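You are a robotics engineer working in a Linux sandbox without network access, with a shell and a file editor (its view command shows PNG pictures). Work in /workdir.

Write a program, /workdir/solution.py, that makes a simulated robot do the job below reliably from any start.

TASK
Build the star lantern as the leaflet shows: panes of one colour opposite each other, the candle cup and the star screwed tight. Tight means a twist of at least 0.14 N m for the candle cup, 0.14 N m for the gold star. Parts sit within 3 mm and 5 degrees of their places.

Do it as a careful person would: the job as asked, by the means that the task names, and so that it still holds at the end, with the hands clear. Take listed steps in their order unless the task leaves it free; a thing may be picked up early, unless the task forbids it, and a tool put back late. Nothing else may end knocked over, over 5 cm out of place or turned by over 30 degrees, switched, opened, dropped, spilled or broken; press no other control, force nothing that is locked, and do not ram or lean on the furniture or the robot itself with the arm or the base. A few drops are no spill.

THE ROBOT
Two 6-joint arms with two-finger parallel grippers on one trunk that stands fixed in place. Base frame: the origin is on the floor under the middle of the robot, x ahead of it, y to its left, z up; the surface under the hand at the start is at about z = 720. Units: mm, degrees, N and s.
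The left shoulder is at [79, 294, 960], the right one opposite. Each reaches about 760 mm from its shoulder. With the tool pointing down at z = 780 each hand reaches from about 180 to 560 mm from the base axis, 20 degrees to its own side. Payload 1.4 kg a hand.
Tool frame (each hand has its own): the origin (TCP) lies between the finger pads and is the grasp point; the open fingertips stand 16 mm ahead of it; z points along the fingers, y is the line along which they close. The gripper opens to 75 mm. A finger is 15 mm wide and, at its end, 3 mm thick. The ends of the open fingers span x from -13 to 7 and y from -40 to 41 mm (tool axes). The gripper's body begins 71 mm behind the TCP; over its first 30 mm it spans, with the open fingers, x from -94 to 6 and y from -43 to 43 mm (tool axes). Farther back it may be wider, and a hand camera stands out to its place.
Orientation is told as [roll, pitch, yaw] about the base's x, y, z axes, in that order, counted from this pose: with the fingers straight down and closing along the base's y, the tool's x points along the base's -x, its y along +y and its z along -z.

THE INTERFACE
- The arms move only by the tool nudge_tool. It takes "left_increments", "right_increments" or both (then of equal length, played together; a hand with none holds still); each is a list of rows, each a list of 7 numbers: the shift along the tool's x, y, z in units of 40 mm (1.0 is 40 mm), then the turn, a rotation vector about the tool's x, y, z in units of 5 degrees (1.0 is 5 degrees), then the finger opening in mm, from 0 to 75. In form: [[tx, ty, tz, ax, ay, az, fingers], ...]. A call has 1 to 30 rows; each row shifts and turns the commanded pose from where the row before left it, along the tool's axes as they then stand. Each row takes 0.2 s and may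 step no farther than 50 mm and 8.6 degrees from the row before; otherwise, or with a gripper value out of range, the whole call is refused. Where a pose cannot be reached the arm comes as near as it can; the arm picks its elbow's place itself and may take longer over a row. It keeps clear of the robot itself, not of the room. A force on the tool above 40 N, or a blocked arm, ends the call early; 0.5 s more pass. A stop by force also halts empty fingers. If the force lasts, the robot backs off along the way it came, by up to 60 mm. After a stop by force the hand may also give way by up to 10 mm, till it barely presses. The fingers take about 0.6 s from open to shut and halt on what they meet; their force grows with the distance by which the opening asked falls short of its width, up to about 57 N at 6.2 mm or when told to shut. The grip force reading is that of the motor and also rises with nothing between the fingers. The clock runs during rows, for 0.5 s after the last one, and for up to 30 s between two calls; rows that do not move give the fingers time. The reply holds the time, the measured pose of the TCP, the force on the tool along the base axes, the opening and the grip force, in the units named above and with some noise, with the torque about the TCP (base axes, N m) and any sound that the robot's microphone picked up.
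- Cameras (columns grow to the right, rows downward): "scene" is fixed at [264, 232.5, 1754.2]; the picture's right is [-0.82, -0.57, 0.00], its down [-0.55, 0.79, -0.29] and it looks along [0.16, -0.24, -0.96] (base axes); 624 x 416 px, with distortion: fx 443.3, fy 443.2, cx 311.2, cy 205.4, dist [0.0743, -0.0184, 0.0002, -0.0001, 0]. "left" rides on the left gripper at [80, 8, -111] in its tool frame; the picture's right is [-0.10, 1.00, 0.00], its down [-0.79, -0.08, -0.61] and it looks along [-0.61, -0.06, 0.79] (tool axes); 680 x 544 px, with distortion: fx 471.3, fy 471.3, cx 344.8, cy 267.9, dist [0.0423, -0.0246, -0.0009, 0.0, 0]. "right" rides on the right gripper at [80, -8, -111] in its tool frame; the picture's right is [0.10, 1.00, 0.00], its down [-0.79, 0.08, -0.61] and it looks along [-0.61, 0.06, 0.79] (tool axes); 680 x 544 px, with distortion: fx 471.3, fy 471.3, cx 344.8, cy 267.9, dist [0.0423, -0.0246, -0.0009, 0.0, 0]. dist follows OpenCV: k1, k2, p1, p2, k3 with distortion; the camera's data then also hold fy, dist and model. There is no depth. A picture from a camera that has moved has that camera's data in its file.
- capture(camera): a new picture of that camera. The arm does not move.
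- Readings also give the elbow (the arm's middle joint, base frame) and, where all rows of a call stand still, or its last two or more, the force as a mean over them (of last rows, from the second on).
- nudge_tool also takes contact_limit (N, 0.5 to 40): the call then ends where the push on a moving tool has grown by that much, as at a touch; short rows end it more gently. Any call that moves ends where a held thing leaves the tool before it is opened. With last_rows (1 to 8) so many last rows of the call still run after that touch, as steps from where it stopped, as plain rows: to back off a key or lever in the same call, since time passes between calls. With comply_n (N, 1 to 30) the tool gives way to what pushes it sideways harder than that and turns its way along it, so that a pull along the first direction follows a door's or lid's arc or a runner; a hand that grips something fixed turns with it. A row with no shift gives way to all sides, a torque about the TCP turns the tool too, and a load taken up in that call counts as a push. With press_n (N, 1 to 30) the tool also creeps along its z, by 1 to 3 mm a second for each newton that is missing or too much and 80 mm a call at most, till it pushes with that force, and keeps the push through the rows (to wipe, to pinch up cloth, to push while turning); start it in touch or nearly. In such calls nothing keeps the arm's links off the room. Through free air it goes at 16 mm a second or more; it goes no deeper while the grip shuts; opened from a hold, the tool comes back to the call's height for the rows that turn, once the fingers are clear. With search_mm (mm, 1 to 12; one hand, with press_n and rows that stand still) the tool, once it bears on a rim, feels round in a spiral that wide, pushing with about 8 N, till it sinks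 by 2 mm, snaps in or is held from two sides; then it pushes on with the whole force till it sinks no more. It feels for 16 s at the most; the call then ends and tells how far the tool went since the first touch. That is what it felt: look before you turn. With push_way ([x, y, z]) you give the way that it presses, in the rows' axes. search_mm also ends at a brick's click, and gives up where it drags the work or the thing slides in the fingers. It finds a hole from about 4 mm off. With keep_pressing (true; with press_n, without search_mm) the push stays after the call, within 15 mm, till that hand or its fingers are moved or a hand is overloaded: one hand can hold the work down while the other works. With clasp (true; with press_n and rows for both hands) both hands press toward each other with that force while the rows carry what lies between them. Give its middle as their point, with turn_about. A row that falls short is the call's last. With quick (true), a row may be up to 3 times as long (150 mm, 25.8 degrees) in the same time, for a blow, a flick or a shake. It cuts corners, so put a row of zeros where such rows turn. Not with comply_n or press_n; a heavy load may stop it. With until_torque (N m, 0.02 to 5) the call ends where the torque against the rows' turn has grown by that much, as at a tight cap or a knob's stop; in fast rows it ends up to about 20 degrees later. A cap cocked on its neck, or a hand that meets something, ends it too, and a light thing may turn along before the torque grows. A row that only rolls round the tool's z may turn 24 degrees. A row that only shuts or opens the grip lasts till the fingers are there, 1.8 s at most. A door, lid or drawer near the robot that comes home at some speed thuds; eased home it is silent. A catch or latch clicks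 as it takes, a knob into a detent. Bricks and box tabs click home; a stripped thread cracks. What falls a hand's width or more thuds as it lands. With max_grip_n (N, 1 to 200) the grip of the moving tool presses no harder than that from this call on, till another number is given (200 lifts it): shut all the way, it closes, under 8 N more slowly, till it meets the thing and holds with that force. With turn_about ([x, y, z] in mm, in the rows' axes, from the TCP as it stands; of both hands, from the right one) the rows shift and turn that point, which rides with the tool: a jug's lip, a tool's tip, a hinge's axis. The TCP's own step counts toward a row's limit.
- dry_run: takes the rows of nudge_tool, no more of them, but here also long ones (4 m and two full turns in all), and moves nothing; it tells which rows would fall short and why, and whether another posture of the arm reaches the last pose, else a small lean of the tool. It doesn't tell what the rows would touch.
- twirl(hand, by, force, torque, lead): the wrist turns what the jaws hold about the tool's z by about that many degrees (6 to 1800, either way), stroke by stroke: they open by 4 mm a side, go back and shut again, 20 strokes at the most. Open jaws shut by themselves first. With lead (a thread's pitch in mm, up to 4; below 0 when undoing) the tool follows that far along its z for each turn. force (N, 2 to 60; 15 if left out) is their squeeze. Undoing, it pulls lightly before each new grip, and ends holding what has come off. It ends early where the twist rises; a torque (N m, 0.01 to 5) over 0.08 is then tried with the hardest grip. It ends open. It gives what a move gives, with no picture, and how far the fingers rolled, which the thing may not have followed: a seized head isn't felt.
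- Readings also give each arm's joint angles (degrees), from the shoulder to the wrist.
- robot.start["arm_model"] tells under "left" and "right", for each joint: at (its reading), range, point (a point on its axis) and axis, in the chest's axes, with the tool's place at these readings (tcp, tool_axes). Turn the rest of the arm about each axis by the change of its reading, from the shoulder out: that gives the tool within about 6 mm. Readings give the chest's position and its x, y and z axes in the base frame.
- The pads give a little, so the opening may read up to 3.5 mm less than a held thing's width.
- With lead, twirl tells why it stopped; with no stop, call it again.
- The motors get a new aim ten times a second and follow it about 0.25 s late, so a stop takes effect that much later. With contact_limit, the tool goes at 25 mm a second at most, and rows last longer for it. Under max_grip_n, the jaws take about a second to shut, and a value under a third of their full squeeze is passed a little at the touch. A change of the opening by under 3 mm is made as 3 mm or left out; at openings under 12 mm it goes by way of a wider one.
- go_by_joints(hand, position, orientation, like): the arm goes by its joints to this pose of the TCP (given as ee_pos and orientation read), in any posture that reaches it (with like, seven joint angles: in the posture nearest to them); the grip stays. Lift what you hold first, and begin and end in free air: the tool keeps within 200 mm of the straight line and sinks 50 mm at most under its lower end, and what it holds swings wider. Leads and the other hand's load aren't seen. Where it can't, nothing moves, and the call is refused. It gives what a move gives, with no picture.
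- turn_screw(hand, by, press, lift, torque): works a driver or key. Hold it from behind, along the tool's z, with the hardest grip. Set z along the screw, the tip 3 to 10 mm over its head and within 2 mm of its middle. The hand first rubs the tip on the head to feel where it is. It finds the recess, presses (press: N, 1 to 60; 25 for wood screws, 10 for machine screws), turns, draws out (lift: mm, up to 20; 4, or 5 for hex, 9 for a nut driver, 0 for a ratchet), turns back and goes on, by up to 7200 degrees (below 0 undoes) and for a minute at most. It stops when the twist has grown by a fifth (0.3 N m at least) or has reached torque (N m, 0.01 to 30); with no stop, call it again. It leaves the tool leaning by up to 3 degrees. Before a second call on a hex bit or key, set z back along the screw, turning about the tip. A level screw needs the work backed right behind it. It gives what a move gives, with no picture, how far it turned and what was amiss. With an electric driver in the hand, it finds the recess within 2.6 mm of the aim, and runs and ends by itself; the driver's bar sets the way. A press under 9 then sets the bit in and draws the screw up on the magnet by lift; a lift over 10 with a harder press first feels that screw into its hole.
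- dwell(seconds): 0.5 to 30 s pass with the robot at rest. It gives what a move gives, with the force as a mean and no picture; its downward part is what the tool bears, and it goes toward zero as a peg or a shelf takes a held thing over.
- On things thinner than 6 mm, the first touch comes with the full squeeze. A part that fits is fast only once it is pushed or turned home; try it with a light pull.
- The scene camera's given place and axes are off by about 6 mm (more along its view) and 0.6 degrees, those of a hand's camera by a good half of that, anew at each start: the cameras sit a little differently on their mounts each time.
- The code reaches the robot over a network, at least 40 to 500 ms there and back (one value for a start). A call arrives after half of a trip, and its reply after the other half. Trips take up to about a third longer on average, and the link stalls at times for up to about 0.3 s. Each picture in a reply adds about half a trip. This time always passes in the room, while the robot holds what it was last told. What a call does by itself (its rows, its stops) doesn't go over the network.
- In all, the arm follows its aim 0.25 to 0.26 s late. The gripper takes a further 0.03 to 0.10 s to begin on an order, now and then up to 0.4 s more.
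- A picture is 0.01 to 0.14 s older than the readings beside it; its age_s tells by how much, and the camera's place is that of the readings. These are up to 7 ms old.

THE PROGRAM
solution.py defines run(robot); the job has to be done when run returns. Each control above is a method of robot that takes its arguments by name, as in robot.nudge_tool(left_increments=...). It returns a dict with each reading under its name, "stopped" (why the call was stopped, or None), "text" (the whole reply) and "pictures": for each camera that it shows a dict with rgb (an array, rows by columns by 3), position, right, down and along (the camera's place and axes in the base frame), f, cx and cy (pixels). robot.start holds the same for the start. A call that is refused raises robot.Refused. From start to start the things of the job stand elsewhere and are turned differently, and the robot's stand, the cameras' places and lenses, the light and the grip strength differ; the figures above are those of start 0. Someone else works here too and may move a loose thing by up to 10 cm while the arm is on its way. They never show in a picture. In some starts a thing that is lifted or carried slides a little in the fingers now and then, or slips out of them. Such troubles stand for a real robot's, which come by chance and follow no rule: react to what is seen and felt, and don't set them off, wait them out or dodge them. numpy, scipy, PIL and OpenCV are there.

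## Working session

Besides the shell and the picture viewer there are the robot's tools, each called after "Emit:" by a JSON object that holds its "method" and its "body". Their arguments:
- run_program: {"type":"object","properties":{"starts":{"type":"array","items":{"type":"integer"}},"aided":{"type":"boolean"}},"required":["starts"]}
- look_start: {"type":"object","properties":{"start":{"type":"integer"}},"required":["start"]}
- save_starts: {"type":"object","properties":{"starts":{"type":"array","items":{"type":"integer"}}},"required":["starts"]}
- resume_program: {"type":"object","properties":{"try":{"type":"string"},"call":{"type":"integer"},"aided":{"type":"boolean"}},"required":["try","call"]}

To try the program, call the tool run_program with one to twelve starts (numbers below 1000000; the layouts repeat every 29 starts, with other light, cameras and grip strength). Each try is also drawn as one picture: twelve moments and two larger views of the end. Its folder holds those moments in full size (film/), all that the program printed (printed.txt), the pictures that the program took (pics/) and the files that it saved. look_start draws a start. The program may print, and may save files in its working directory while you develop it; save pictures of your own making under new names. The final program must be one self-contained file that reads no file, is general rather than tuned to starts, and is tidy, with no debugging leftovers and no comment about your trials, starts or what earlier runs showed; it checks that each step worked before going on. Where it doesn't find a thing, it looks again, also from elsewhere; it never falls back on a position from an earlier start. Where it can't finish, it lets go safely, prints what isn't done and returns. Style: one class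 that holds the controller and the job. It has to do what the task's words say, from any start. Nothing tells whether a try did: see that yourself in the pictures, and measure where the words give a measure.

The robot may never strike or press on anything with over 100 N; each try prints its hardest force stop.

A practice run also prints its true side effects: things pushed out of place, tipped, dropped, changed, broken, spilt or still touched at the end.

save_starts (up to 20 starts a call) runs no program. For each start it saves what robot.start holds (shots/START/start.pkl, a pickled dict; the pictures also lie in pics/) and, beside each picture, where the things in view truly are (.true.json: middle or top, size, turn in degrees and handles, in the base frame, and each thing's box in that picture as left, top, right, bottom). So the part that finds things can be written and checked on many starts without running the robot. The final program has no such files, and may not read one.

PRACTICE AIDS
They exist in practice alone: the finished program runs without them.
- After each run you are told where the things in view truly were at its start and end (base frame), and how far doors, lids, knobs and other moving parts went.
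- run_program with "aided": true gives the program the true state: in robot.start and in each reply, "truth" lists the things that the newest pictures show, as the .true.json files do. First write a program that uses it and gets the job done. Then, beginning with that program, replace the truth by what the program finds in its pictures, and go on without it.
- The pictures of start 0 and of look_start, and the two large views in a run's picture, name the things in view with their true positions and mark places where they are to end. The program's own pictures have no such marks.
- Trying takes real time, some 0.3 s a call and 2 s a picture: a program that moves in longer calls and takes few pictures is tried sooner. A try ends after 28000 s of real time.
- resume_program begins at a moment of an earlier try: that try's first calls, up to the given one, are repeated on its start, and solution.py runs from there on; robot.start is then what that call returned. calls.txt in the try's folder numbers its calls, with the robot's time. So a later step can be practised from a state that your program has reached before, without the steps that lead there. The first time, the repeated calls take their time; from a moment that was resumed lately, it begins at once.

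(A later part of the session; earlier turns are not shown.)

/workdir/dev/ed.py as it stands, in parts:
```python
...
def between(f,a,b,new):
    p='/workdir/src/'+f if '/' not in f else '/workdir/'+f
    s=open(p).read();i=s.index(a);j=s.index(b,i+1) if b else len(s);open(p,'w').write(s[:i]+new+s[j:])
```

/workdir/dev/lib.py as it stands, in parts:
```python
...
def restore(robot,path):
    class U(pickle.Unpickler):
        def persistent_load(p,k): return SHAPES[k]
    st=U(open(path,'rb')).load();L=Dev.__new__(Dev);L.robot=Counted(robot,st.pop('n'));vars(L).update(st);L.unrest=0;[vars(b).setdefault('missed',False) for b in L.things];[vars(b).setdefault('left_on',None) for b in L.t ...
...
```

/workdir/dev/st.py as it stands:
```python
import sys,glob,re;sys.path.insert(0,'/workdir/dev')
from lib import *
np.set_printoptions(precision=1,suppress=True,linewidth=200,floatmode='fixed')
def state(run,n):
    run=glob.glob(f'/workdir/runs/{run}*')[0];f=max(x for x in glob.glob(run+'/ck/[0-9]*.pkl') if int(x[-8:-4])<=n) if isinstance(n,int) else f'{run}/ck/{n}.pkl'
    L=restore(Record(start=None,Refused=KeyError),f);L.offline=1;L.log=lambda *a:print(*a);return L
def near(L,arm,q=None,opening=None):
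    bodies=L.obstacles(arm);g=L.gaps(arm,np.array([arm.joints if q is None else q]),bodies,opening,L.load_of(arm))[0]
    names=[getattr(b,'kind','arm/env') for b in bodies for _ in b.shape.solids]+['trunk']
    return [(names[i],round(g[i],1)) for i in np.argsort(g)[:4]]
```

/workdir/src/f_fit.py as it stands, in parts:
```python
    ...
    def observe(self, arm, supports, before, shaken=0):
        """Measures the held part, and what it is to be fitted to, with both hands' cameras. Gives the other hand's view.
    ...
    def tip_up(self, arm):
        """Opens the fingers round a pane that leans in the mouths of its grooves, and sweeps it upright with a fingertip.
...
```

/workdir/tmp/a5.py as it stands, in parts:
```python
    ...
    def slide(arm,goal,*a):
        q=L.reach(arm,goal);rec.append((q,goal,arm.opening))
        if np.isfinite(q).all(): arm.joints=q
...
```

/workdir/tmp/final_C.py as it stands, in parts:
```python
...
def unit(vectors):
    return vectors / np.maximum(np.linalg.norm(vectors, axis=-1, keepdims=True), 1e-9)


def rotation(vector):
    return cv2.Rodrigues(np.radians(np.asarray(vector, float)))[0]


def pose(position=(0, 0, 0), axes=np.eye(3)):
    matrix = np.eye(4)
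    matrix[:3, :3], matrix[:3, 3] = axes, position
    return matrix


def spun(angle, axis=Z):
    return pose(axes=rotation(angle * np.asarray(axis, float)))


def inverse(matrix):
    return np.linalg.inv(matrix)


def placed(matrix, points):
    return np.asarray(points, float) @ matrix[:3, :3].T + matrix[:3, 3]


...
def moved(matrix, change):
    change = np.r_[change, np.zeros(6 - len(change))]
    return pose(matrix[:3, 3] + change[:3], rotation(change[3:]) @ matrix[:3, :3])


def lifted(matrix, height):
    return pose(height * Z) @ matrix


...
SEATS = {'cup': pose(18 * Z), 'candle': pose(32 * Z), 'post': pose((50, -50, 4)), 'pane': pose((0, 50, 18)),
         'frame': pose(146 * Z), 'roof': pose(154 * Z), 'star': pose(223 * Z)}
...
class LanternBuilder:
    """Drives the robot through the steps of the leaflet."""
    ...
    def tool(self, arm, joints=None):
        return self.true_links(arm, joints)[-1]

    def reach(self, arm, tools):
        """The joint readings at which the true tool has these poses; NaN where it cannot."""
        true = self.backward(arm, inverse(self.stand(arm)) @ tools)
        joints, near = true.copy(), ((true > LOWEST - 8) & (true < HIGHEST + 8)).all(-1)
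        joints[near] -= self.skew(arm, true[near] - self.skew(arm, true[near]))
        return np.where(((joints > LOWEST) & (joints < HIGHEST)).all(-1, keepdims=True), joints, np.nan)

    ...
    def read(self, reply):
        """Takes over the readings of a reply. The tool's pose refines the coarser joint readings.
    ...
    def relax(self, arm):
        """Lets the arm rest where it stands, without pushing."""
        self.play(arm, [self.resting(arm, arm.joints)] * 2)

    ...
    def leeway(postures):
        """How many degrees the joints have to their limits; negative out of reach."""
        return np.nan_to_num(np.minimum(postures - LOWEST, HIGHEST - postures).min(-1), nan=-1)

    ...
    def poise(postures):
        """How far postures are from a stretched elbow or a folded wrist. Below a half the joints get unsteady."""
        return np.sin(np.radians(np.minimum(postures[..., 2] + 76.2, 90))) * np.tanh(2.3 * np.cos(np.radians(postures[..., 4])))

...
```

View /workdir/tmp/m.png

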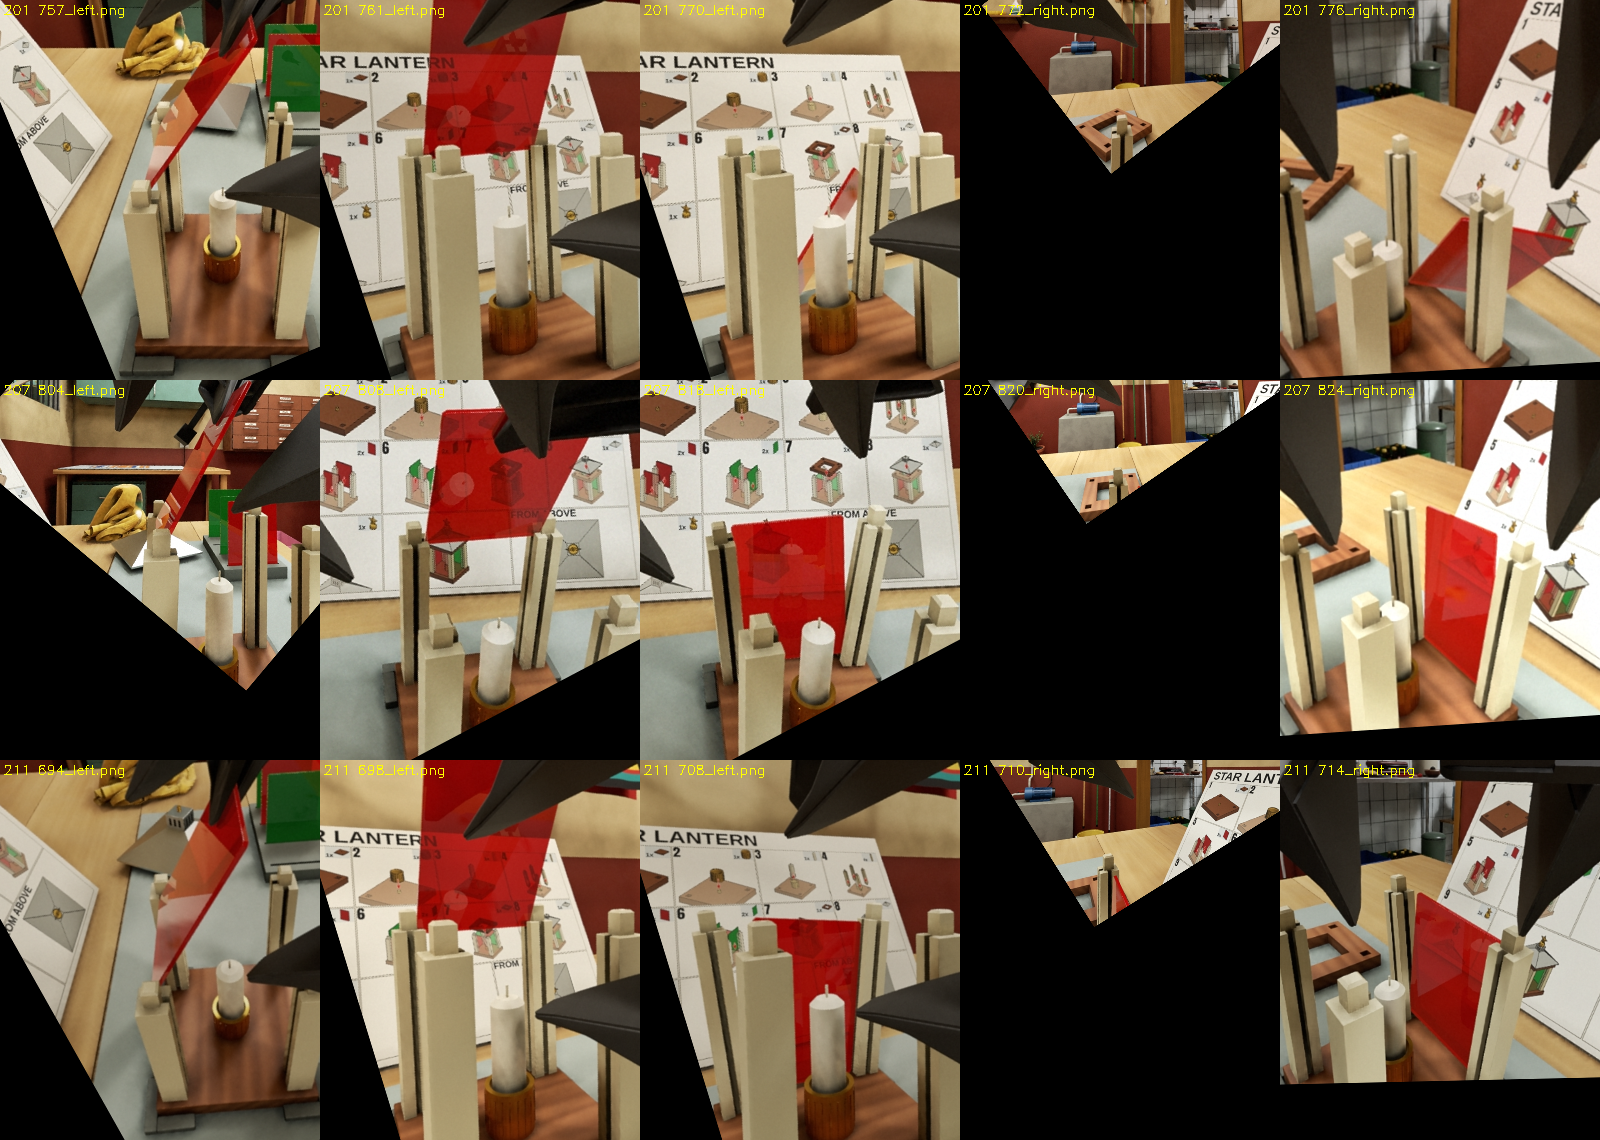

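```bash
cd /workdir; cat > /tmp/e.py <<'E'
exec(open('/workdir/dev/ed.py').read())
between('f_fit.py','    def tip_up','    def check_slid','''    def tip_up(self, arm):
        """Opens the fingers round a pane that leans in the mouths of its grooves, and eases it upright with a fingertip.

        The tip keeps to the middle of the pane and strokes it upward, as the foot would else shove the loose posts over.
        The hand turns as far as the arm's reach asks for.
        """
        pane, tool, arm.held = arm.held, self.tool(arm), None
        self.relax(arm)
        foot, inward = pane.pose[:3, 3], unit(pane.pose[:3, 2] * (1, 1, 0))
        side, lean = np.sign(tool[:3, 1] @ inward), np.arccos(pane.pose[2, 2])
        along, _, radius = placed(inverse(pane.pose) @ tool, (3, 0, 14))
        openings, shares = np.array([(12, 0.12), (22, 0.27), (32, 0.45), (42, 0.65), (42, 1)]).T
        angles, radii = lean - shares * (lean + 0.02), radius + np.sqrt(shares) * np.clip(116 - radius, 6, 14)
        tips = foot + 1.5 * inward + np.outer(radii * np.sin(angles), inward) + np.outer(radii * np.cos(angles), Z)
        ways = list(itertools.product(range(-45, 46, 3), (-20, -10, 0, 10, 20)))
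        sweeps = np.array([[pose(tip + (along + share * (shift - along)) * pane.pose[:3, 0], rotation(share * yaw * Z) @ tool[:3, :3])
                            @ pose((-3, -side * opening / 2, -14)) for tip, opening, share in zip(tips, openings, shares)]
                           for yaw, shift in ways])
        postures = self.reach(arm, sweeps)
        merits = np.nan_to_num(self.poise(postures)).clip(0, 0.65) + self.leeway(postures).clip(-1, 8) / 20
        for arm.opening, goal in zip(openings, sweeps[(merits.min(1) - np.abs(ways) @ (0.004, 0.015)).argmax()]):
            self.slide(arm, goal, 0.4)
        self.play(arm, [arm.aimed] * 3)
        self.slide(arm, lifted(self.tool(arm), 15))

''')
E
python /tmp/e.py; cat > t/tip.py <<'E'
def truth_line(L):
    th=L.robot.last_truth;th=th.get('things',th) if isinstance(th,dict) else th
    out=[]
    for t in th:
        c=np.array(t['centre'])-L.B
        if abs(c[1])<90 and -40<c[0]<160 and (('post' in t['name'] and c[0]>20) or 'pane' in t['name']): out.append((t['name'][-4:],round(c[1]),f"{c.round().astype(int).tolist()} t{t.get('tilt')} y{t.get('yaw'):.0f}".replace(', ',',')))
    return '|'.join(o[2] for o in sorted(out))
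def run(robot):
    L=restore(robot,f'/workdir/runs/038_start141/ck/0774.pkl');L.limit=1e9;L.keep=lambda *a,**k:0;L.check=lambda *a,**k:0
    arm=L.arms[1];seat=spun(-90)@SEATS['pane']
    posts=[post for post in L.posts if np.linalg.norm((post.seat-seat)[:2,3])<60]
    L.observe(arm,posts,None);pane=arm.held;n=len(os.listdir('/workdir/runs'))
    pane.pose=moved(pane.pose,np.random.default_rng(n).normal(size=3)*0.3)
    foot=pane.pose[:3,3].copy();out=-unit(pane.pose[:3,2]*(1,1,0));side=-np.sign(L.tool(arm)[:3,1]@out);al=pane.pose[:3,0]
    old=L.play
    def play(arm,aims,*a,**k):
        r=old(arm,aims,*a,**k);t=placed(L.tool(arm),(3,side*arm.width/2,14))-foot
        print('w%.0f n%d ang%.0f s%.0f al%.0f'%(arm.width,len(aims),np.degrees(np.arctan2(-t@out-1.5,t[2])),np.hypot(t@out+1.5,t[2]),t@al),truth_line(L));return r
    L.play=play
    LanternBuilder.tip_up(L,arm);print(arm.joints.round())
E
dev/build.sh t/tip.py; timeout 100 python tmp/a5.py 2>&1 | cut -c1-220
```

```text
2437 ../solution.py
Traceback (most recent call last):
  File "/workdir/tmp/a5.py", line 28, in <module>
    s+=' [%.0f/%.0f al%.0f z%.0f c%.0f]'%(a[k],b.max(),p[k]@al,p[k][2],cl)
                                               ~~~~~^^
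ValueError: zero-size array to reduction operation maximum which has no identity
```

```bash
cd /workdir; sed -i 's/b.max()/b.max(initial=-99)/' tmp/a5.py; timeout 100 python tmp/a5.py 2>&1 | cut -c1-220
```

```text
120 8  0.   0. 110.] tilt 60 berth h128 lean28 cp yaw -18 q [  9.6  39.9 -19.3 -64.9  55.6  73.1] [ 10.2  43.8 -30.6 -71.2  41.5  54.8] 
       [24/22 al7 z93 c30] [20/14 al5 z99 c30] [15/4 al3 z104 c30] [9/-99 al1 z108 c30] [-2/-99 al-2 z112 c30]
121 8 -15.   0. 110.] tilt 60 berth h128 lean28 c yaw -27 q [ 13.8  43.5 -24.6 -64.6  52.0  69.9] [ 17.7  45.9 -33.3 -73.5  27.0  46.0] 
       [25/21 al-9 z90 c30] [20/14 al-8 z95 c30] [15/5 al-7 z100 c29] [9/-7 al-6 z104 c26] [-2/-99 al-5 z108 c25]
123 8  0.   0. 110.] tilt 60 berth h128 lean28 cp yaw -21 q [ 15.3  39.7 -18.2 -73.4  51.0  62.5] [ 16.4  44.1 -31.1 -76.5  32.9  45.0] 
       [24/21 al3 z92 c30] [20/14 al2 z98 c28] [14/4 al0 z103 c28] [9/-99 al-1 z107 c29] [-2/-99 al-4 z111 c30]
125 8  15.   0. 102.] tilt 55 berth h128 lean12 c yaw -12 q [ 26.4  40.2 -27.7 -52.7  39.8  50.0] [ 23.9  40.8 -32.2 -54.3  33.6  40.8] 
       [11/7 al-24 z122 c30] [9/1 al11 z96 c30] [6/-5 al7 z98 c30] [3/-12 al3 z101 c30] [-1/-17 al-5 z104 c30]
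126 8 -15.   0. 118.] tilt 50 berth h128 lean36 c yaw 0 q [ 11.1  46.9 -30.7 -60.4  42.2  79.6] [nan nan nan nan nan nan] 
       [32/29 al-9 z89 c30] [26/19 al-8 z96 c30] [19/7 al-7 z102 cnan] [11/-99 al-5 z108 cnan] [-2/-99 al-3 z113 cnan]
126 9   0.   0. 102.] tilt 65 berth h128 lean16 c yaw -15 q [  9.0  47.3 -32.7 -45.8  61.0  72.8] [  8.8  44.6 -29.9 -62.9  51.0  52.7] 
       [13/10 al5 z92 c29] [11/4 al4 z95 c30] [8/-2 al2 z98 c30] [4/-9 al1 z101 c30] [-2/-15 al-2 z104 c30]
128 8 -15.   0. 110.] tilt 60 berth h128 lean28 c yaw -24 q [ 13.9  42.6 -22.7 -66.9  51.7  68.1] [ 17.2  46.0 -33.3 -74.1  29.7  46.2] 
       [24/21 al-9 z90 c30] [20/14 al-8 z95 c30] [14/5 al-7 z100 c29] [9/-7 al-6 z104 c26] [-2/-99 al-4 z108 c25]
130 8   0.   0. 110.] tilt 55 berth h128 lean24 c yaw -21 q [ 22.4  39.8 -22.1 -63.3  43.5  59.7] [ 22.9  44.3 -34.6 -64.2  26.7  43.4] 
       [21/18 al4 z96 c30] [17/10 al3 z100 c30] [12/1 al1 z104 c30] [7/-9 al-1 z108 c30] [-2/-99 al-4 z112 c30]
133 8  0.   0. 110.] tilt 60 berth h128 lean28 cp yaw -18 q [ 11.1  39.3 -18.4 -66.0  51.2  76.4] [ 11.8  43.8 -31.0 -70.7  37.0  58.5] 
       [25/22 al5 z89 c29] [20/14 al3 z94 c30] [15/5 al2 z99 c30] [9/-7 al-0 z103 c30] [-2/-99 al-4 z107 c30]
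141 8 -15.   0. 118.] tilt 60 berth h128 lean36 c yaw -42 q [ 17.6  49.1 -30.3 -74.5  50.6  71.0] [ 22.9  57.6 -51.8 -73.7   8.6  45.3] 
       [32/29 al-8 z91 c30] [26/20 al-11 z98 c30] [19/8 al-14 z104 c30] [12/-99 al-17 z109 c30] [-1/-99 al-24 z112 c30]
142 8   0.   0. 110.] tilt 45 berth h128 lean28 c yaw -36 q [  8.8  39.4 -25.0 -50.4  39.7  82.1] [ 13.2  44.0 -37.8 -56.9  11.6  49.3] 
       [25/22 al12 z96 c24] [20/14 al11 z101 c28] [15/6 al10 z106 c26] [9/-5 al8 z110 c23] [-2/-99 al5 z114 c14]
142 9  15.   0. 102.] tilt 55 berth h128 lean12 c yaw -9 q [  8.0  35.8 -20.2 -38.7  53.0  79.1] [  5.1  38.0 -27.3 -40.7  50.3  70.3] 
       [10/7 al18 z89 c24] [8/1 al15 z91 c29] [6/-5 al10 z94 c30] [3/-12 al5 z96 c30] [-1/-16 al-3 z99 c30]
144 8  0.   0. 110.] tilt 45 berth h128 lean28 cp yaw -39 q [  7.7  39.8 -26.0 -48.9  42.9  79.4] [ 12.7  44.0 -37.7 -57.4  11.7  44.0] 
       [25/22 al12 z98 c30] [20/14 al11 z103 c30] [15/6 al9 z108 c30] [9/-6 al8 z113 c30] [-2/-99 al5 z117 c30]
144 9  15.   0. 102.] tilt 50 berth h128 lean12 c yaw -9 q [  8.6  36.0 -22.4 -35.6  49.2  75.1] [  6.1  39.2 -31.4 -35.8  46.4  66.7] 
       [10/7 al14 z86 c20] [8/1 al11 z89 c24] [6/-5 al8 z92 c29] [3/-12 al3 z94 c30] [-1/-16 al-4 z97 c30]
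148 8  0.   0. 110.] tilt 60 berth h128 lean20 cp yaw 15 q [-13.3  38.5 -20.3 -57.2 -54.8 -68.4] [-13.2  41.0 -28.0 -64.5 -44.4 -51.9] 
       [17/15 al4 z96 c22] [14/8 al3 z100 c30] [10/-0 al2 z104 c30] [6/-11 al1 z107 c30] [-2/-99 al-2 z110 c30]
```

Emit:
{"method": "resume_program", "body": {"try": "038_start141", "call": 774, "aided": true}}

```text
start 141: the program ran to its end; ended at 1730 s after 9 calls; force stops 0; side effects: none; picture: runs/049_start141/film.png
truly, at the start (base frame, mm): short candle middle [461.0, -100.0, 765.0], turned -13.0 degrees; grooved post middle [530.0, 210.0, 807.0], turned -90.0 degrees; grooved post middle [530.0, 270.0, 807.0], turned -90.0 degrees; grooved post middle [530.0, 330.0, 807.0], turned -90.0 degrees; grooved post middle [530.0, 390.0, 807.0], turned -90.0 degrees; red pane middle [540.0, -217.0, 793.0], turned 0.0 degrees; green pane middle [540.0, -269.0, 793.0], turned 0.0 degrees; red pane middle [540.0, -321.0, 793.0], turned 0.0 degrees; green pane middle [540.0, -373.0, 793.0], turned 0.0 degrees; top frame middle [728.0, 319.0, 738.0], turned -101.0 degrees; tin roof middle [692.0, -290.0, 768.0], turned 82.0 degrees; candle cup middle [538.0, 40.0, 744.0], turned 12.0 degrees; gold star middle [476.0, -53.0, 737.0], turned 14.0 degrees
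truly, at the end (base frame, mm): short candle middle [660.0, 11.0, 797.0], turned -12.0 degrees; grooved post middle [610.0, -40.0, 811.0], turned -179.0 degrees; grooved post middle [609.0, 60.0, 811.0], turned 90.0 degrees; grooved post middle [710.0, 67.0, 812.0], turned 90.0 degrees; grooved post middle [709.0, -47.0, 812.0], turned -90.0 degrees; red pane middle [712.0, 13.0, 818.0], turned 92.0 degrees; green pane middle [540.0, -270.0, 793.0], turned 0.0 degrees; red pane middle [540.0, -322.0, 793.0], turned 0.0 degrees; green pane middle [540.0, -374.0, 793.0], turned 0.0 degrees; top frame middle [728.0, 319.0, 738.0], turned -101.0 degrees; tin roof middle [692.0, -290.0, 768.0], turned 82.0 degrees; candle cup middle [659.0, 10.0, 762.0], turned -35.0 degrees; lantern board middle [615.0, 10.0, 734.0], turned -90.0 degrees; lantern base middle [659.0, 10.0, 742.0], turned -90.0 degrees; lantern leaflet middle [919.0, -64.0, 853.0], turned -88.0 degrees
w2 n2 ang37 s110 al-4 [13,0,195] t37 y90|[49,-50,82] t0 y-92|[49,50,82] t180 y90
w12 n7 ang33 s110 al-5 [18,0,197] t33 y91|[50,-50,82] t1 y-91|[49,50,82] t180 y91
w22 n8 ang27 s111 al-8 [24,-1,199] t27 y92|[51,-50,82] t1 y-91|[49,50,82] t180 y91
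w32 n9 ang20 s114 al-12 [31,0,201] t20 y91|[51,-50,82] t1 y-91|[50,50,82] t179 y91
w42 n10 ang12 s115 al-15 [39,0,200] t11 y90|[49,-50,82] t0 y-90|[49,50,82] t180 y91
w42 n15 ang-2 s115 al-20 [52,3,89] t1 y92|[49,-57,83] t5 y-90|[50,57,83] t174 y90
w42 n3 ang-2 s115 al-20 [52,3,89] t1 y92|[49,-57,83] t5 y-90|[50,57,83] t174 y90
w42 n5 ang-2 s113 al-19 [52,3,89] t1 y92|[49,-57,83] t5 y-90|[50,57,83] t174 y90
[ 23.  62. -60. -69.   9.  45.]
```

```bash
cd /workdir; which gcc cc tcc clang rustc; python -c "import numba" 2>&1 | tail -1; grep -n "def tip_up" -A22 runs/037_start100/solution.py | head -30; for r in runs/03[4-8]_*; do [ -f $r/log.txt ] && python - $r <<'E'
import re,sys
log=open(sys.argv[1]+'/log.txt').read();out=[]
for m in re.finditer(r'PLAN pane[^\n]*lean(\d+)(?:(?!PLAN pane).)*?SEAT pane ([^\n]*)',log,re.S):
    if m.group(1)!='0': out.append((m.group(1),'FAIL' if 'REPORT' in log[m.end():m.end()+60] else 'ok'))
if out: print(sys.argv[1][5:],out,end='; ')
E
done
```

```text
ModuleNotFoundError: No module named 'numba'
1904:    def tip_up(self, arm):
1905-        """Opens the fingers round a pane that leans in the mouths of its grooves, and eases it upright with one of them."""
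1906-        pane, tool, arm.held = arm.held, lifted(self.tool(arm), -3), None
1907-        self.relax(arm)
1908-        foot, outward = pane.pose[:3, 3], -unit(pane.pose[:3, 2] * (1, 1, 0))
1909-        lean, side = np.arccos(pane.pose[2, 2]), -np.sign(tool[:3, 1] @ outward)
1910-        wrist = (tool @ inverse(FLANGE))[:3, 3]
1911-        tools = np.array([pose(wrist) @ spun(yaw) @ pose(-wrist) @ tool for yaw in np.arange(-40, 40, 0.25)])
1912-        for opening, share in ((14, 0.9), (22, 0.7), (32, 0.45), (44, 0.2), (44, 0)):
1913-            tips = (tools @ np.array([(x, side * opening / 2, 14, 1) for x in (8.5, -3)]).T)[:, :3].transpose(0, 2, 1) - foot
1914-            misses = np.abs((tips @ outward + tips[..., 2] * np.tan(share * lean)).max(1) + 1.5)
1915-            arm.opening = opening
1916-            self.slide(arm, tools[misses.argmin()], 0.3)
1917-        self.play(arm, [arm.aimed] * 3)
1918-        self.slide(arm, lifted(self.tool(arm), 20))
1919-
1920-    def claim(self, arm, places):
1921-        """Keeps the other arm out of the room that this one needs to take its part to some places and let go."""
1922-        tools = places @ inverse(arm.grasp)
1923-        soon = self.reach(arm, np.r_[tools, tools @ pose(-STAND_OFF * Z)])
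1924-        arm.soon = soon[self.leeway(soon) > 0]
1925-
1926-    def fit_in(self, arm, seat, plan, supports):
--
2279:    def tip_up(s,arm):
2280-        s.film=0
2281-        try: super().tip_up(arm)
2282-        finally: s.film=0
2283-    def let_go(s,arm):
2284-        if getattr(s,'mouth',None) is not None: s.off(arm,s.mouth,'LETGO')
035_start26 [('24', 'ok'), ('8', 'ok')]; 035_start33 [('20', 'ok')]; 035_start38 [('8', 'ok')]; 035_start39 [('32', 'ok'), ('16', 'ok')]; 035_start54 [('32', 'ok'), ('8', 'ok')]; 035_start55 [('24', 'ok'), ('8', 'ok')]; 035_start57 [('24', 'ok'), ('8', 'ok')]; 035_start59 [('20', 'ok')]; 035_start67 [('8', 'ok')]; 037_start100 [('32', 'ok'), ('12', 'ok')]; 037_start104 [('28', 'ok')]; 037_start108 [('32', 'ok'), ('16', 'ok')]; 037_start109 [('32', 'ok'), ('12', 'ok')]; 037_start112 [('36', 'ok')]; 037_start115 [('28', 'FAIL')]; 037_start116 [('20', 'ok')]; 037_start119 [('20', 'ok')]; 037_start33 [('28', 'ok'), ('12', 'ok')]; 037_start39 [('36', 'FAIL')]; 037_start67 [('16', 'ok')]; 037_start84 [('28', 'ok'), ('12', 'ok')]; 038_start120 [('28', 'ok')]; 038_start121 [('28', 'FAIL')]; 038_start123 [('28', 'ok')]; 038_start125 [('12', 'ok')]; 038_start126 [('36', 'ok'), ('16', 'ok')]; 038_start128 [('28', 'ok')]; 038_start130 [('24', 'ok')]; 038_start133 [('28', 'ok')]; 038_start141 [('36', 'FAIL')]; 038_start142 [('28', 'ok'), ('12', 'ok')]; 038_start144 [('28', 'ok'), ('12', 'ok')]; 038_start148 [('20', 'ok')]; which: no gcc in (/usr/local/sbin:/usr/local/bin:/usr/sbin:/usr/bin:/sbin:/bin)
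which: no cc in (/usr/local/sbin:/usr/local/bin:/usr/sbin:/usr/bin:/sbin:/bin)
which: no tcc in (/usr/local/sbin:/usr/local/bin:/usr/sbin:/usr/bin:/sbin:/bin)
which: no clang in (/usr/local/sbin:/usr/local/bin:/usr/sbin:/usr/bin:/sbin:/bin)
which: no rustc in (/usr/local/sbin:/usr/local/bin:/usr/sbin:/usr/bin:/sbin:/bin)
```

View /workdir/start0/pics/000_scene.png

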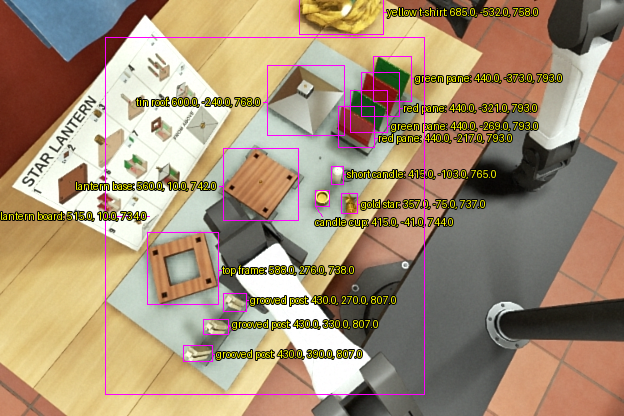

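```bash
cd /workdir; cat > /tmp/e.py <<'E'
exec(open('/workdir/dev/ed.py').read())
between('f_fit.py','    def tip_up','    def check_slid','''    def tip_up(self, arm):
        """Opens the fingers round a pane that leans in the mouths of its grooves, and eases it upright with a fingertip.

        The tip bears on the pane's middle. While the pane leans far, the tip strokes it upward, as its foot would else shove
        the loose posts over. The hand turns as far as the arm's reach asks for.
        """
        pane, tool, arm.held = arm.held, self.tool(arm), None
        self.relax(arm)
        inward, lean = unit(pane.pose[:3, 2] * (1, 1, 0)), np.arccos(pane.pose[2, 2])
        side, openings = np.sign(tool[:3, 1] @ inward), (14, 26, 38, 50, 50)
        along, _, radius = placed(inverse(pane.pose) @ tool, (3, 0, 14))
        angles = np.r_[np.linspace(lean, min(lean / 2, 0.21), 5)[1:], -0.02]
        shares, radii = (lean - angles) / (lean + 0.02), np.r_[radius + (2.5, 4, 4, 2), 86]
        tips = pane.pose[:3, 3] + np.outer(1.5 + radii * np.sin(angles), inward) + np.outer(radii * np.cos(angles), Z)
        ways = list(itertools.product(range(-45, 46, 3), (-20, -10, 0, 10, 20)))
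        sweeps = np.array([[pose(tip + (along + share * (shift - along)) * pane.pose[:3, 0],
                                 rotation(share * yaw * Z) @ tool[:3, :3]) @ pose((-3, -side * opening / 2, -14))
                            for tip, opening, share in zip(tips, openings, shares)] for yaw, shift in ways])
        postures = self.reach(arm, sweeps)
        merits = np.nan_to_num(self.poise(postures)).clip(0, 0.65) + self.leeway(postures).clip(-1, 8) / 20
        merits = 0.8 * merits.min(1) + 0.2 * merits.mean(1) - np.abs(ways) @ (0.004, 0.015)
        for arm.opening, goal in zip(openings, sweeps[merits.argmax()]):
            self.slide(arm, goal, 0.5)
        self.play(arm, [arm.aimed] * 3)
        self.slide(arm, lifted(self.tool(arm), 20))

''')
E
python /tmp/e.py; dev/build.sh t/tip.py; timeout 100 python tmp/a5.py 2>&1 | cut -c1-200
```

```text
2438 ../solution.py
120 8  0.   0. 110.] tilt 60 berth h128 lean28 cp yaw -18 q [  9.6  39.9 -19.3 -64.9  55.6  73.1] [ 10.0  44.8 -26.0 -76.7  41.6  55.0] 
       [24/21 al7 z92 c30] [20/12 al5 z96 c30] [16/3 al4 z98 c30] [12/-8 al2 z98 c30] [-2/-11 al-2 z82 c30]
121 8 -15.   0. 110.] tilt 60 berth h128 lean28 c yaw -24 q [ 13.8  43.5 -24.6 -64.6  52.0  69.9] [ 16.8  48.0 -31.5 -76.3  30.4  48.3] 
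       [24/20 al-9 z88 c30] [20/12 al-8 z92 c30] [16/4 al-7 z95 c30] [12/-6 al-7 z94 c30] [-2/-12 al-4 z82 c26]
123 8  0.   0. 110.] tilt 60 berth h128 lean28 cp yaw -18 q [ 15.3  39.7 -18.2 -73.4  51.0  62.5] [ 15.6  46.5 -29.4 -79.3  36.2  47.4] 
       [24/20 al3 z91 c30] [20/12 al2 z95 c30] [16/3 al1 z97 c30] [12/-7 al-0 z97 c30] [-2/-12 al-3 z82 c30]
125 8  15.   0. 102.] tilt 55 berth h128 lean12 c yaw -15 q [ 26.4  40.2 -27.7 -52.7  39.8  50.0] [ 24.1  39.7 -25.1 -61.7  31.3  38.0] 
       [11/6 al-30 z124 c30] [9/-0 al12 z92 c30] [8/-7 al9 z93 c30] [6/-14 al7 z91 c30] [-1/-18 al-4 z82 c30]
126 8 -15.   0. 118.] tilt 50 berth h128 lean36 c yaw -39 q [ 11.1  46.9 -30.7 -60.4  42.2  79.6] [ 16.0  59.6 -54.6 -62.1   6.3  50.6] 
       [31/27 al-13 z89 c30] [24/17 al-15 z96 c30] [18/4 al-17 z100 c30] [12/-99 al-10 z108 c30] [-1/-14 al-15 z90 c30]
126 9   0.   0. 102.] tilt 65 berth h128 lean16 c yaw -21 q [  9.0  47.3 -32.7 -45.8  61.0  72.8] [  9.5  41.5 -18.5 -75.8  45.7  46.5] 
       [13/10 al5 z90 c30] [11/3 al4 z92 c30] [9/-3 al3 z92 c30] [7/-10 al2 z91 c30] [-1/-16 al-2 z81 c30]
128 8 -15.   0. 110.] tilt 60 berth h128 lean28 c yaw -24 q [ 13.9  42.6 -22.7 -66.9  51.7  68.1] [ 17.0  46.8 -29.3 -78.9  29.9  46.3] 
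       [24/20 al-9 z88 c30] [20/12 al-8 z92 c30] [16/4 al-7 z94 c30] [12/-6 al-6 z94 c30] [-2/-11 al-4 z82 c25]
130 8   0.   0. 110.] tilt 55 berth h128 lean24 c yaw -21 q [ 22.4  39.8 -22.1 -63.3  43.5  59.7] [ 22.7  44.8 -29.1 -70.1  26.9  43.6] 
       [21/17 al4 z93 c30] [18/9 al3 z97 c30] [15/1 al2 z98 c30] [12/-8 al1 z97 c30] [-2/-12 al-4 z82 c30]
133 8  0.   0. 110.] tilt 60 berth h128 lean28 cp yaw -15 q [ 11.1  39.3 -18.4 -66.0  51.2  76.4] [ 11.1  46.5 -31.0 -71.6  40.1  61.4] 
       [24/21 al4 z87 c30] [20/12 al3 z91 c30] [16/3 al2 z93 c30] [11/-7 al1 z93 c30] [-2/-12 al-3 z82 c25]
141 8 -15.   0. 118.] tilt 60 berth h128 lean36 c yaw -42 q [ 17.6  49.1 -30.3 -74.5  50.6  71.0] [ 24.4  60.7 -51.3 -77.3   7.2  44.6] 
       [30/27 al-5 z93 c30] [24/16 al-5 z100 c30] [18/-99 al-5 z105 c30] [12/-99 al-4 z106 c30] [-1/-3 al-4 z82 c30]
142 8   0.   0. 110.] tilt 45 berth h128 lean28 c yaw -33 q [  8.8  39.4 -25.0 -50.4  39.7  82.1] [ 12.3  44.5 -33.6 -61.0  14.5  51.9] 
       [24/21 al12 z94 c23] [20/13 al11 z98 c27] [16/4 al10 z100 c26] [12/-5 al9 z100 c20] [-2/-7 al5 z90 c12]
142 9  15.   0. 102.] tilt 55 berth h128 lean12 c yaw -9 q [  8.0  35.8 -20.2 -38.7  53.0  79.1] [  5.0  38.9 -25.0 -43.7  50.4  70.4] 
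       [10/6 al18 z86 c22] [8/-0 al16 z88 c26] [7/-7 al13 z88 c28] [5/-13 al10 z87 c29] [-1/-18 al-3 z82 c30]
144 8  0.   0. 110.] tilt 45 berth h128 lean28 cp yaw -33 q [  7.7  39.8 -26.0 -48.9  42.9  79.4] [ 11.2  44.8 -33.6 -61.2  17.5  48.9] 
       [24/21 al12 z96 c30] [20/12 al11 z100 c30] [16/4 al10 z103 c30] [12/-6 al8 z103 c30] [-2/-7 al5 z90 c30]
144 9  15.   0. 102.] tilt 50 berth h128 lean12 c yaw -12 q [  8.6  36.0 -22.4 -35.6  49.2  75.1] [  6.2  37.5 -24.9 -43.1  44.9  63.0] 
       [10/6 al14 z84 c18] [9/-0 al12 z86 c21] [7/-7 al10 z86 c23] [6/-13 al7 z85 c24] [-1/-17 al-4 z82 c30]
148 8  0.   0. 110.] tilt 60 berth h128 lean20 cp yaw 15 q [-13.3  38.5 -20.3 -57.2 -54.8 -68.4] [-13.1  41.9 -23.4 -69.9 -44.5 -52.0] 
       [17/14 al4 z94 c22] [15/7 al3 z97 c30] [12/-1 al3 z98 c30] [10/-10 al2 z97 c30] [-2/-14 al-2 z82 c30]
```

Emit:
{"method": "resume_program", "body": {"try": "038_start141", "call": 774, "aided": true}}

```text
start 141: the program ran to its end; ended at 1729 s after 9 calls; force stops 0; side effects: none; picture: runs/050_start141/film.png
truly, at the start (base frame, mm): short candle middle [461.0, -100.0, 765.0], turned -13.0 degrees; grooved post middle [530.0, 210.0, 807.0], turned -90.0 degrees; grooved post middle [530.0, 270.0, 807.0], turned -90.0 degrees; grooved post middle [530.0, 330.0, 807.0], turned -90.0 degrees; grooved post middle [530.0, 390.0, 807.0], turned -90.0 degrees; red pane middle [540.0, -217.0, 793.0], turned 0.0 degrees; green pane middle [540.0, -269.0, 793.0], turned 0.0 degrees; red pane middle [540.0, -321.0, 793.0], turned 0.0 degrees; green pane middle [540.0, -373.0, 793.0], turned 0.0 degrees; top frame middle [728.0, 319.0, 738.0], turned -101.0 degrees; tin roof middle [692.0, -290.0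, 768.0], turned 82.0 degrees; candle cup middle [538.0, 40.0, 744.0], turned 12.0 degrees; gold star middle [476.0, -53.0, 737.0], turned 14.0 degrees
truly, at the end (base frame, mm): short candle middle [660.0, 11.0, 797.0], turned -12.0 degrees; grooved post middle [610.0, -40.0, 811.0], turned -179.0 degrees; grooved post middle [609.0, 60.0, 811.0], turned 90.0 degrees; grooved post middle [710.0, 60.0, 811.0], turned 90.0 degrees; grooved post middle [709.0, -40.0, 811.0], turned -90.0 degrees; red pane middle [710.0, 9.0, 811.0], turned 90.0 degrees; green pane middle [540.0, -270.0, 793.0], turned 0.0 degrees; red pane middle [540.0, -322.0, 793.0], turned 0.0 degrees; green pane middle [540.0, -374.0, 793.0], turned 0.0 degrees; top frame middle [728.0, 319.0, 738.0], turned -101.0 degrees; tin roof middle [692.0, -290.0, 768.0], turned 82.0 degrees; candle cup middle [659.0, 10.0, 762.0], turned -35.0 degrees; lantern board middle [615.0, 10.0, 734.0], turned -90.0 degrees; lantern base middle [659.0, 10.0, 742.0], turned -90.0 degrees; lantern leaflet middle [919.0, -64.0, 853.0], turned -88.0 degrees
w2 n2 ang36 s110 al-4 [13,0,195] t37 y90|[49,-50,82] t0 y-92|[49,50,82] t180 y90
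w14 n7 ang30 s112 al-5 [20,0,198] t30 y91|[51,-50,82] t1 y-91|[50,50,82] t180 y91
w26 n7 ang24 s114 al-5 [26,0,200] t24 y91|[50,-50,82] t1 y-91|[49,50,82] t180 y91
w38 n7 ang18 s114 al-7 [32,0,201] t18 y90|[50,-50,82] t0 y-91|[49,50,82] t180 y91
w50 n7 ang13 s111 al-9 [38,0,200] t11 y90|[49,-50,82] t0 y-90|[49,50,82] t180 y90
w50 n12 ang-1 s84 al-10 [50,-1,82] t0 y90|[49,-50,82] t0 y-90|[50,50,82] t180 y90
w50 n3 ang-1 s84 al-11 [50,-1,82] t0 y90|[49,-50,82] t0 y-90|[50,50,82] t180 y90
w50 n8 ang-1 s107 al-11 [50,-1,82] t0 y90|[49,-50,82] t0 y-90|[50,50,82] t180 y90
[ 23.  61. -57. -71.  11.  46.]
```

Emit:
{"method": "resume_program", "body": {"try": "038_start141", "call": 774, "aided": true}}

```text
start 141: the program ran to its end; ended at 1729 s after 9 calls; force stops 0; side effects: none; picture: runs/051_start141/film.png
truly, at the start (base frame, mm): short candle middle [461.0, -100.0, 765.0], turned -13.0 degrees; grooved post middle [530.0, 210.0, 807.0], turned -90.0 degrees; grooved post middle [530.0, 270.0, 807.0], turned -90.0 degrees; grooved post middle [530.0, 330.0, 807.0], turned -90.0 degrees; grooved post middle [530.0, 390.0, 807.0], turned -90.0 degrees; red pane middle [540.0, -217.0, 793.0], turned 0.0 degrees; green pane middle [540.0, -269.0, 793.0], turned 0.0 degrees; red pane middle [540.0, -321.0, 793.0], turned 0.0 degrees; green pane middle [540.0, -373.0, 793.0], turned 0.0 degrees; top frame middle [728.0, 319.0, 738.0], turned -101.0 degrees; tin roof middle [692.0, -290.0, 768.0], turned 82.0 degrees; candle cup middle [538.0, 40.0, 744.0], turned 12.0 degrees; gold star middle [476.0, -53.0, 737.0], turned 14.0 degrees
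truly, at the end (base frame, mm): short candle middle [660.0, 11.0, 797.0], turned -12.0 degrees; grooved post middle [610.0, -40.0, 811.0], turned -179.0 degrees; grooved post middle [609.0, 60.0, 811.0], turned 90.0 degrees; grooved post middle [709.0, 60.0, 811.0], turned 91.0 degrees; grooved post middle [710.0, -40.0, 811.0], turned -90.0 degrees; red pane middle [710.0, 9.0, 811.0], turned 90.0 degrees; green pane middle [540.0, -270.0, 793.0], turned 0.0 degrees; red pane middle [540.0, -322.0, 793.0], turned 0.0 degrees; green pane middle [540.0, -374.0, 793.0], turned 0.0 degrees; top frame middle [728.0, 319.0, 738.0], turned -101.0 degrees; tin roof middle [692.0, -290.0, 768.0], turned 82.0 degrees; candle cup middle [659.0, 10.0, 762.0], turned -35.0 degrees; lantern board middle [615.0, 10.0, 734.0], turned -90.0 degrees; lantern base middle [659.0, 10.0, 742.0], turned -90.0 degrees; lantern leaflet middle [919.0, -64.0, 853.0], turned -88.0 degrees
w2 n2 ang37 s109 al-3 [13,0,195] t37 y90|[49,-50,82] t0 y-92|[49,50,82] t180 y90
w14 n7 ang30 s111 al-4 [20,0,198] t30 y91|[50,-50,82] t1 y-91|[49,50,82] t180 y91
w26 n7 ang24 s114 al-5 [26,0,200] t24 y91|[50,-50,82] t1 y-91|[49,50,82] t180 y91
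w38 n7 ang19 s114 al-7 [32,0,201] t17 y90|[50,-50,82] t0 y-91|[49,50,82] t180 y91
w50 n7 ang12 s112 al-9 [39,0,200] t11 y90|[49,-50,82] t0 y-90|[49,50,82] t180 y90
w50 n12 ang-2 s88 al-9 [50,-1,82] t0 y90|[50,-50,82] t0 y-90|[49,50,82] t180 y91
w50 n3 ang-2 s88 al-9 [50,-1,82] t0 y90|[50,-50,82] t0 y-90|[49,50,82] t180 y91
w50 n8 ang-2 s111 al-9 [50,-1,82] t0 y90|[50,-50,82] t0 y-90|[49,50,82] t180 y91
[ 23.  61. -58. -72.  11.  46.]
```

Emit:
{"method": "resume_program", "body": {"try": "038_start141", "call": 774, "aided": true}}

```text
start 141: the program ran to its end; ended at 1728 s after 9 calls; force stops 0; side effects: none; picture: runs/052_start141/film.png
truly, at the start (base frame, mm): short candle middle [461.0, -100.0, 765.0], turned -13.0 degrees; grooved post middle [530.0, 210.0, 807.0], turned -90.0 degrees; grooved post middle [530.0, 270.0, 807.0], turned -90.0 degrees; grooved post middle [530.0, 330.0, 807.0], turned -90.0 degrees; grooved post middle [530.0, 390.0, 807.0], turned -90.0 degrees; red pane middle [540.0, -217.0, 793.0], turned 0.0 degrees; green pane middle [540.0, -269.0, 793.0], turned 0.0 degrees; red pane middle [540.0, -321.0, 793.0], turned 0.0 degrees; green pane middle [540.0, -373.0, 793.0], turned 0.0 degrees; top frame middle [728.0, 319.0, 738.0], turned -101.0 degrees; tin roof middle [692.0, -290.0, 768.0], turned 82.0 degrees; candle cup middle [538.0, 40.0, 744.0], turned 12.0 degrees; gold star middle [476.0, -53.0, 737.0], turned 14.0 degrees
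truly, at the end (base frame, mm): short candle middle [660.0, 11.0, 797.0], turned -12.0 degrees; grooved post middle [610.0, -40.0, 811.0], turned -179.0 degrees; grooved post middle [609.0, 60.0, 811.0], turned 90.0 degrees; grooved post middle [710.0, 60.0, 811.0], turned 91.0 degrees; grooved post middle [710.0, -40.0, 811.0], turned -90.0 degrees; red pane middle [710.0, 9.0, 811.0], turned 90.0 degrees; green pane middle [540.0, -270.0, 793.0], turned 0.0 degrees; red pane middle [540.0, -322.0, 793.0], turned 0.0 degrees; green pane middle [540.0, -374.0, 793.0], turned 0.0 degrees; top frame middle [728.0, 319.0, 738.0], turned -101.0 degrees; tin roof middle [692.0, -290.0, 768.0], turned 82.0 degrees; candle cup middle [659.0, 10.0, 762.0], turned -35.0 degrees; lantern board middle [615.0, 10.0, 734.0], turned -90.0 degrees; lantern base middle [659.0, 10.0, 742.0], turned -90.0 degrees; lantern leaflet middle [919.0, -64.0, 853.0], turned -88.0 degrees
w2 n2 ang36 s110 al-4 [13,0,195] t37 y90|[49,-50,82] t0 y-92|[49,50,82] t180 y90
w14 n7 ang31 s110 al-5 [18,0,197] t31 y90|[50,-50,82] t0 y-91|[49,50,82] t180 y90
w26 n7 ang25 s112 al-6 [25,0,200] t25 y92|[50,-50,82] t1 y-91|[49,50,82] t180 y91
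w38 n7 ang18 s114 al-7 [32,1,201] t18 y90|[49,-50,82] t0 y-91|[49,50,82] t180 y90
w50 n7 ang12 s112 al-8 [38,0,200] t11 y90|[49,-50,82] t0 y-90|[49,50,82] t180 y90
w50 n12 ang-2 s87 al-9 [50,-1,82] t0 y90|[50,-50,82] t0 y-90|[50,50,82] t180 y91
w50 n3 ang-2 s87 al-9 [50,-1,82] t0 y90|[50,-50,82] t0 y-90|[50,50,82] t180 y91
w50 n8 ang-2 s114 al-8 [50,-1,82] t0 y90|[50,-50,82] t0 y-90|[50,50,82] t180 y91
[ 23.  61. -57. -73.  12.  47.]
```

Emit:
{"method": "resume_program", "body": {"try": "038_start141", "call": 774, "aided": true}}

```text
start 141: the program ran to its end; ended at 1729 s after 9 calls; force stops 0; side effects: none; picture: runs/053_start141/film.png
truly, at the start (base frame, mm): short candle middle [461.0, -100.0, 765.0], turned -13.0 degrees; grooved post middle [530.0, 210.0, 807.0], turned -90.0 degrees; grooved post middle [530.0, 270.0, 807.0], turned -90.0 degrees; grooved post middle [530.0, 330.0, 807.0], turned -90.0 degrees; grooved post middle [530.0, 390.0, 807.0], turned -90.0 degrees; red pane middle [540.0, -217.0, 793.0], turned 0.0 degrees; green pane middle [540.0, -269.0, 793.0], turned 0.0 degrees; red pane middle [540.0, -321.0, 793.0], turned 0.0 degrees; green pane middle [540.0, -373.0, 793.0], turned 0.0 degrees; top frame middle [728.0, 319.0, 738.0], turned -101.0 degrees; tin roof middle [692.0, -290.0, 768.0], turned 82.0 degrees; candle cup middle [538.0, 40.0, 744.0], turned 12.0 degrees; gold star middle [476.0, -53.0, 737.0], turned 14.0 degrees
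truly, at the end (base frame, mm): short candle middle [660.0, 11.0, 797.0], turned -12.0 degrees; grooved post middle [610.0, -40.0, 811.0], turned -179.0 degrees; grooved post middle [609.0, 60.0, 811.0], turned 90.0 degrees; grooved post middle [709.0, 60.0, 811.0], turned 90.0 degrees; grooved post middle [710.0, -40.0, 811.0], turned -90.0 degrees; red pane middle [709.0, 10.0, 811.0], turned 90.0 degrees; green pane middle [540.0, -270.0, 793.0], turned 0.0 degrees; red pane middle [540.0, -322.0, 793.0], turned 0.0 degrees; green pane middle [540.0, -374.0, 793.0], turned 0.0 degrees; top frame middle [728.0, 319.0, 738.0], turned -101.0 degrees; tin roof middle [692.0, -290.0, 768.0], turned 82.0 degrees; candle cup middle [659.0, 10.0, 762.0], turned -35.0 degrees; lantern board middle [615.0, 10.0, 734.0], turned -90.0 degrees; lantern base middle [659.0, 10.0, 742.0], turned -90.0 degrees; lantern leaflet middle [919.0, -64.0, 853.0], turned -88.0 degrees
w2 n2 ang36 s110 al-4 [13,0,195] t37 y90|[49,-50,82] t0 y-92|[49,50,82] t180 y90
w14 n7 ang31 s110 al-3 [18,0,197] t31 y90|[49,-50,82] t0 y-91|[49,50,82] t180 y90
w26 n7 ang24 s113 al-3 [25,0,200] t25 y91|[50,-50,82] t1 y-91|[49,50,82] t180 y90
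w38 n7 ang19 s114 al-3 [31,1,201] t18 y90|[49,-50,82] t0 y-91|[49,50,82] t180 y90
w50 n8 ang12 s114 al-1 [38,1,200] t11 y90|[49,-50,82] t0 y-90|[49,50,82] t180 y90
w50 n13 ang-2 s92 al-0 [49,0,82] t0 y90|[50,-50,82] t0 y-90|[49,50,82] t180 y90
w50 n3 ang-2 s92 al-1 [49,0,82] t0 y90|[50,-50,82] t0 y-90|[49,50,82] t180 y90
w50 n7 ang-2 s104 al-0 [49,0,82] t0 y90|[50,-50,82] t0 y-90|[49,50,82] t180 y90
[ 24.  63. -59. -72.   7.  45.]
```

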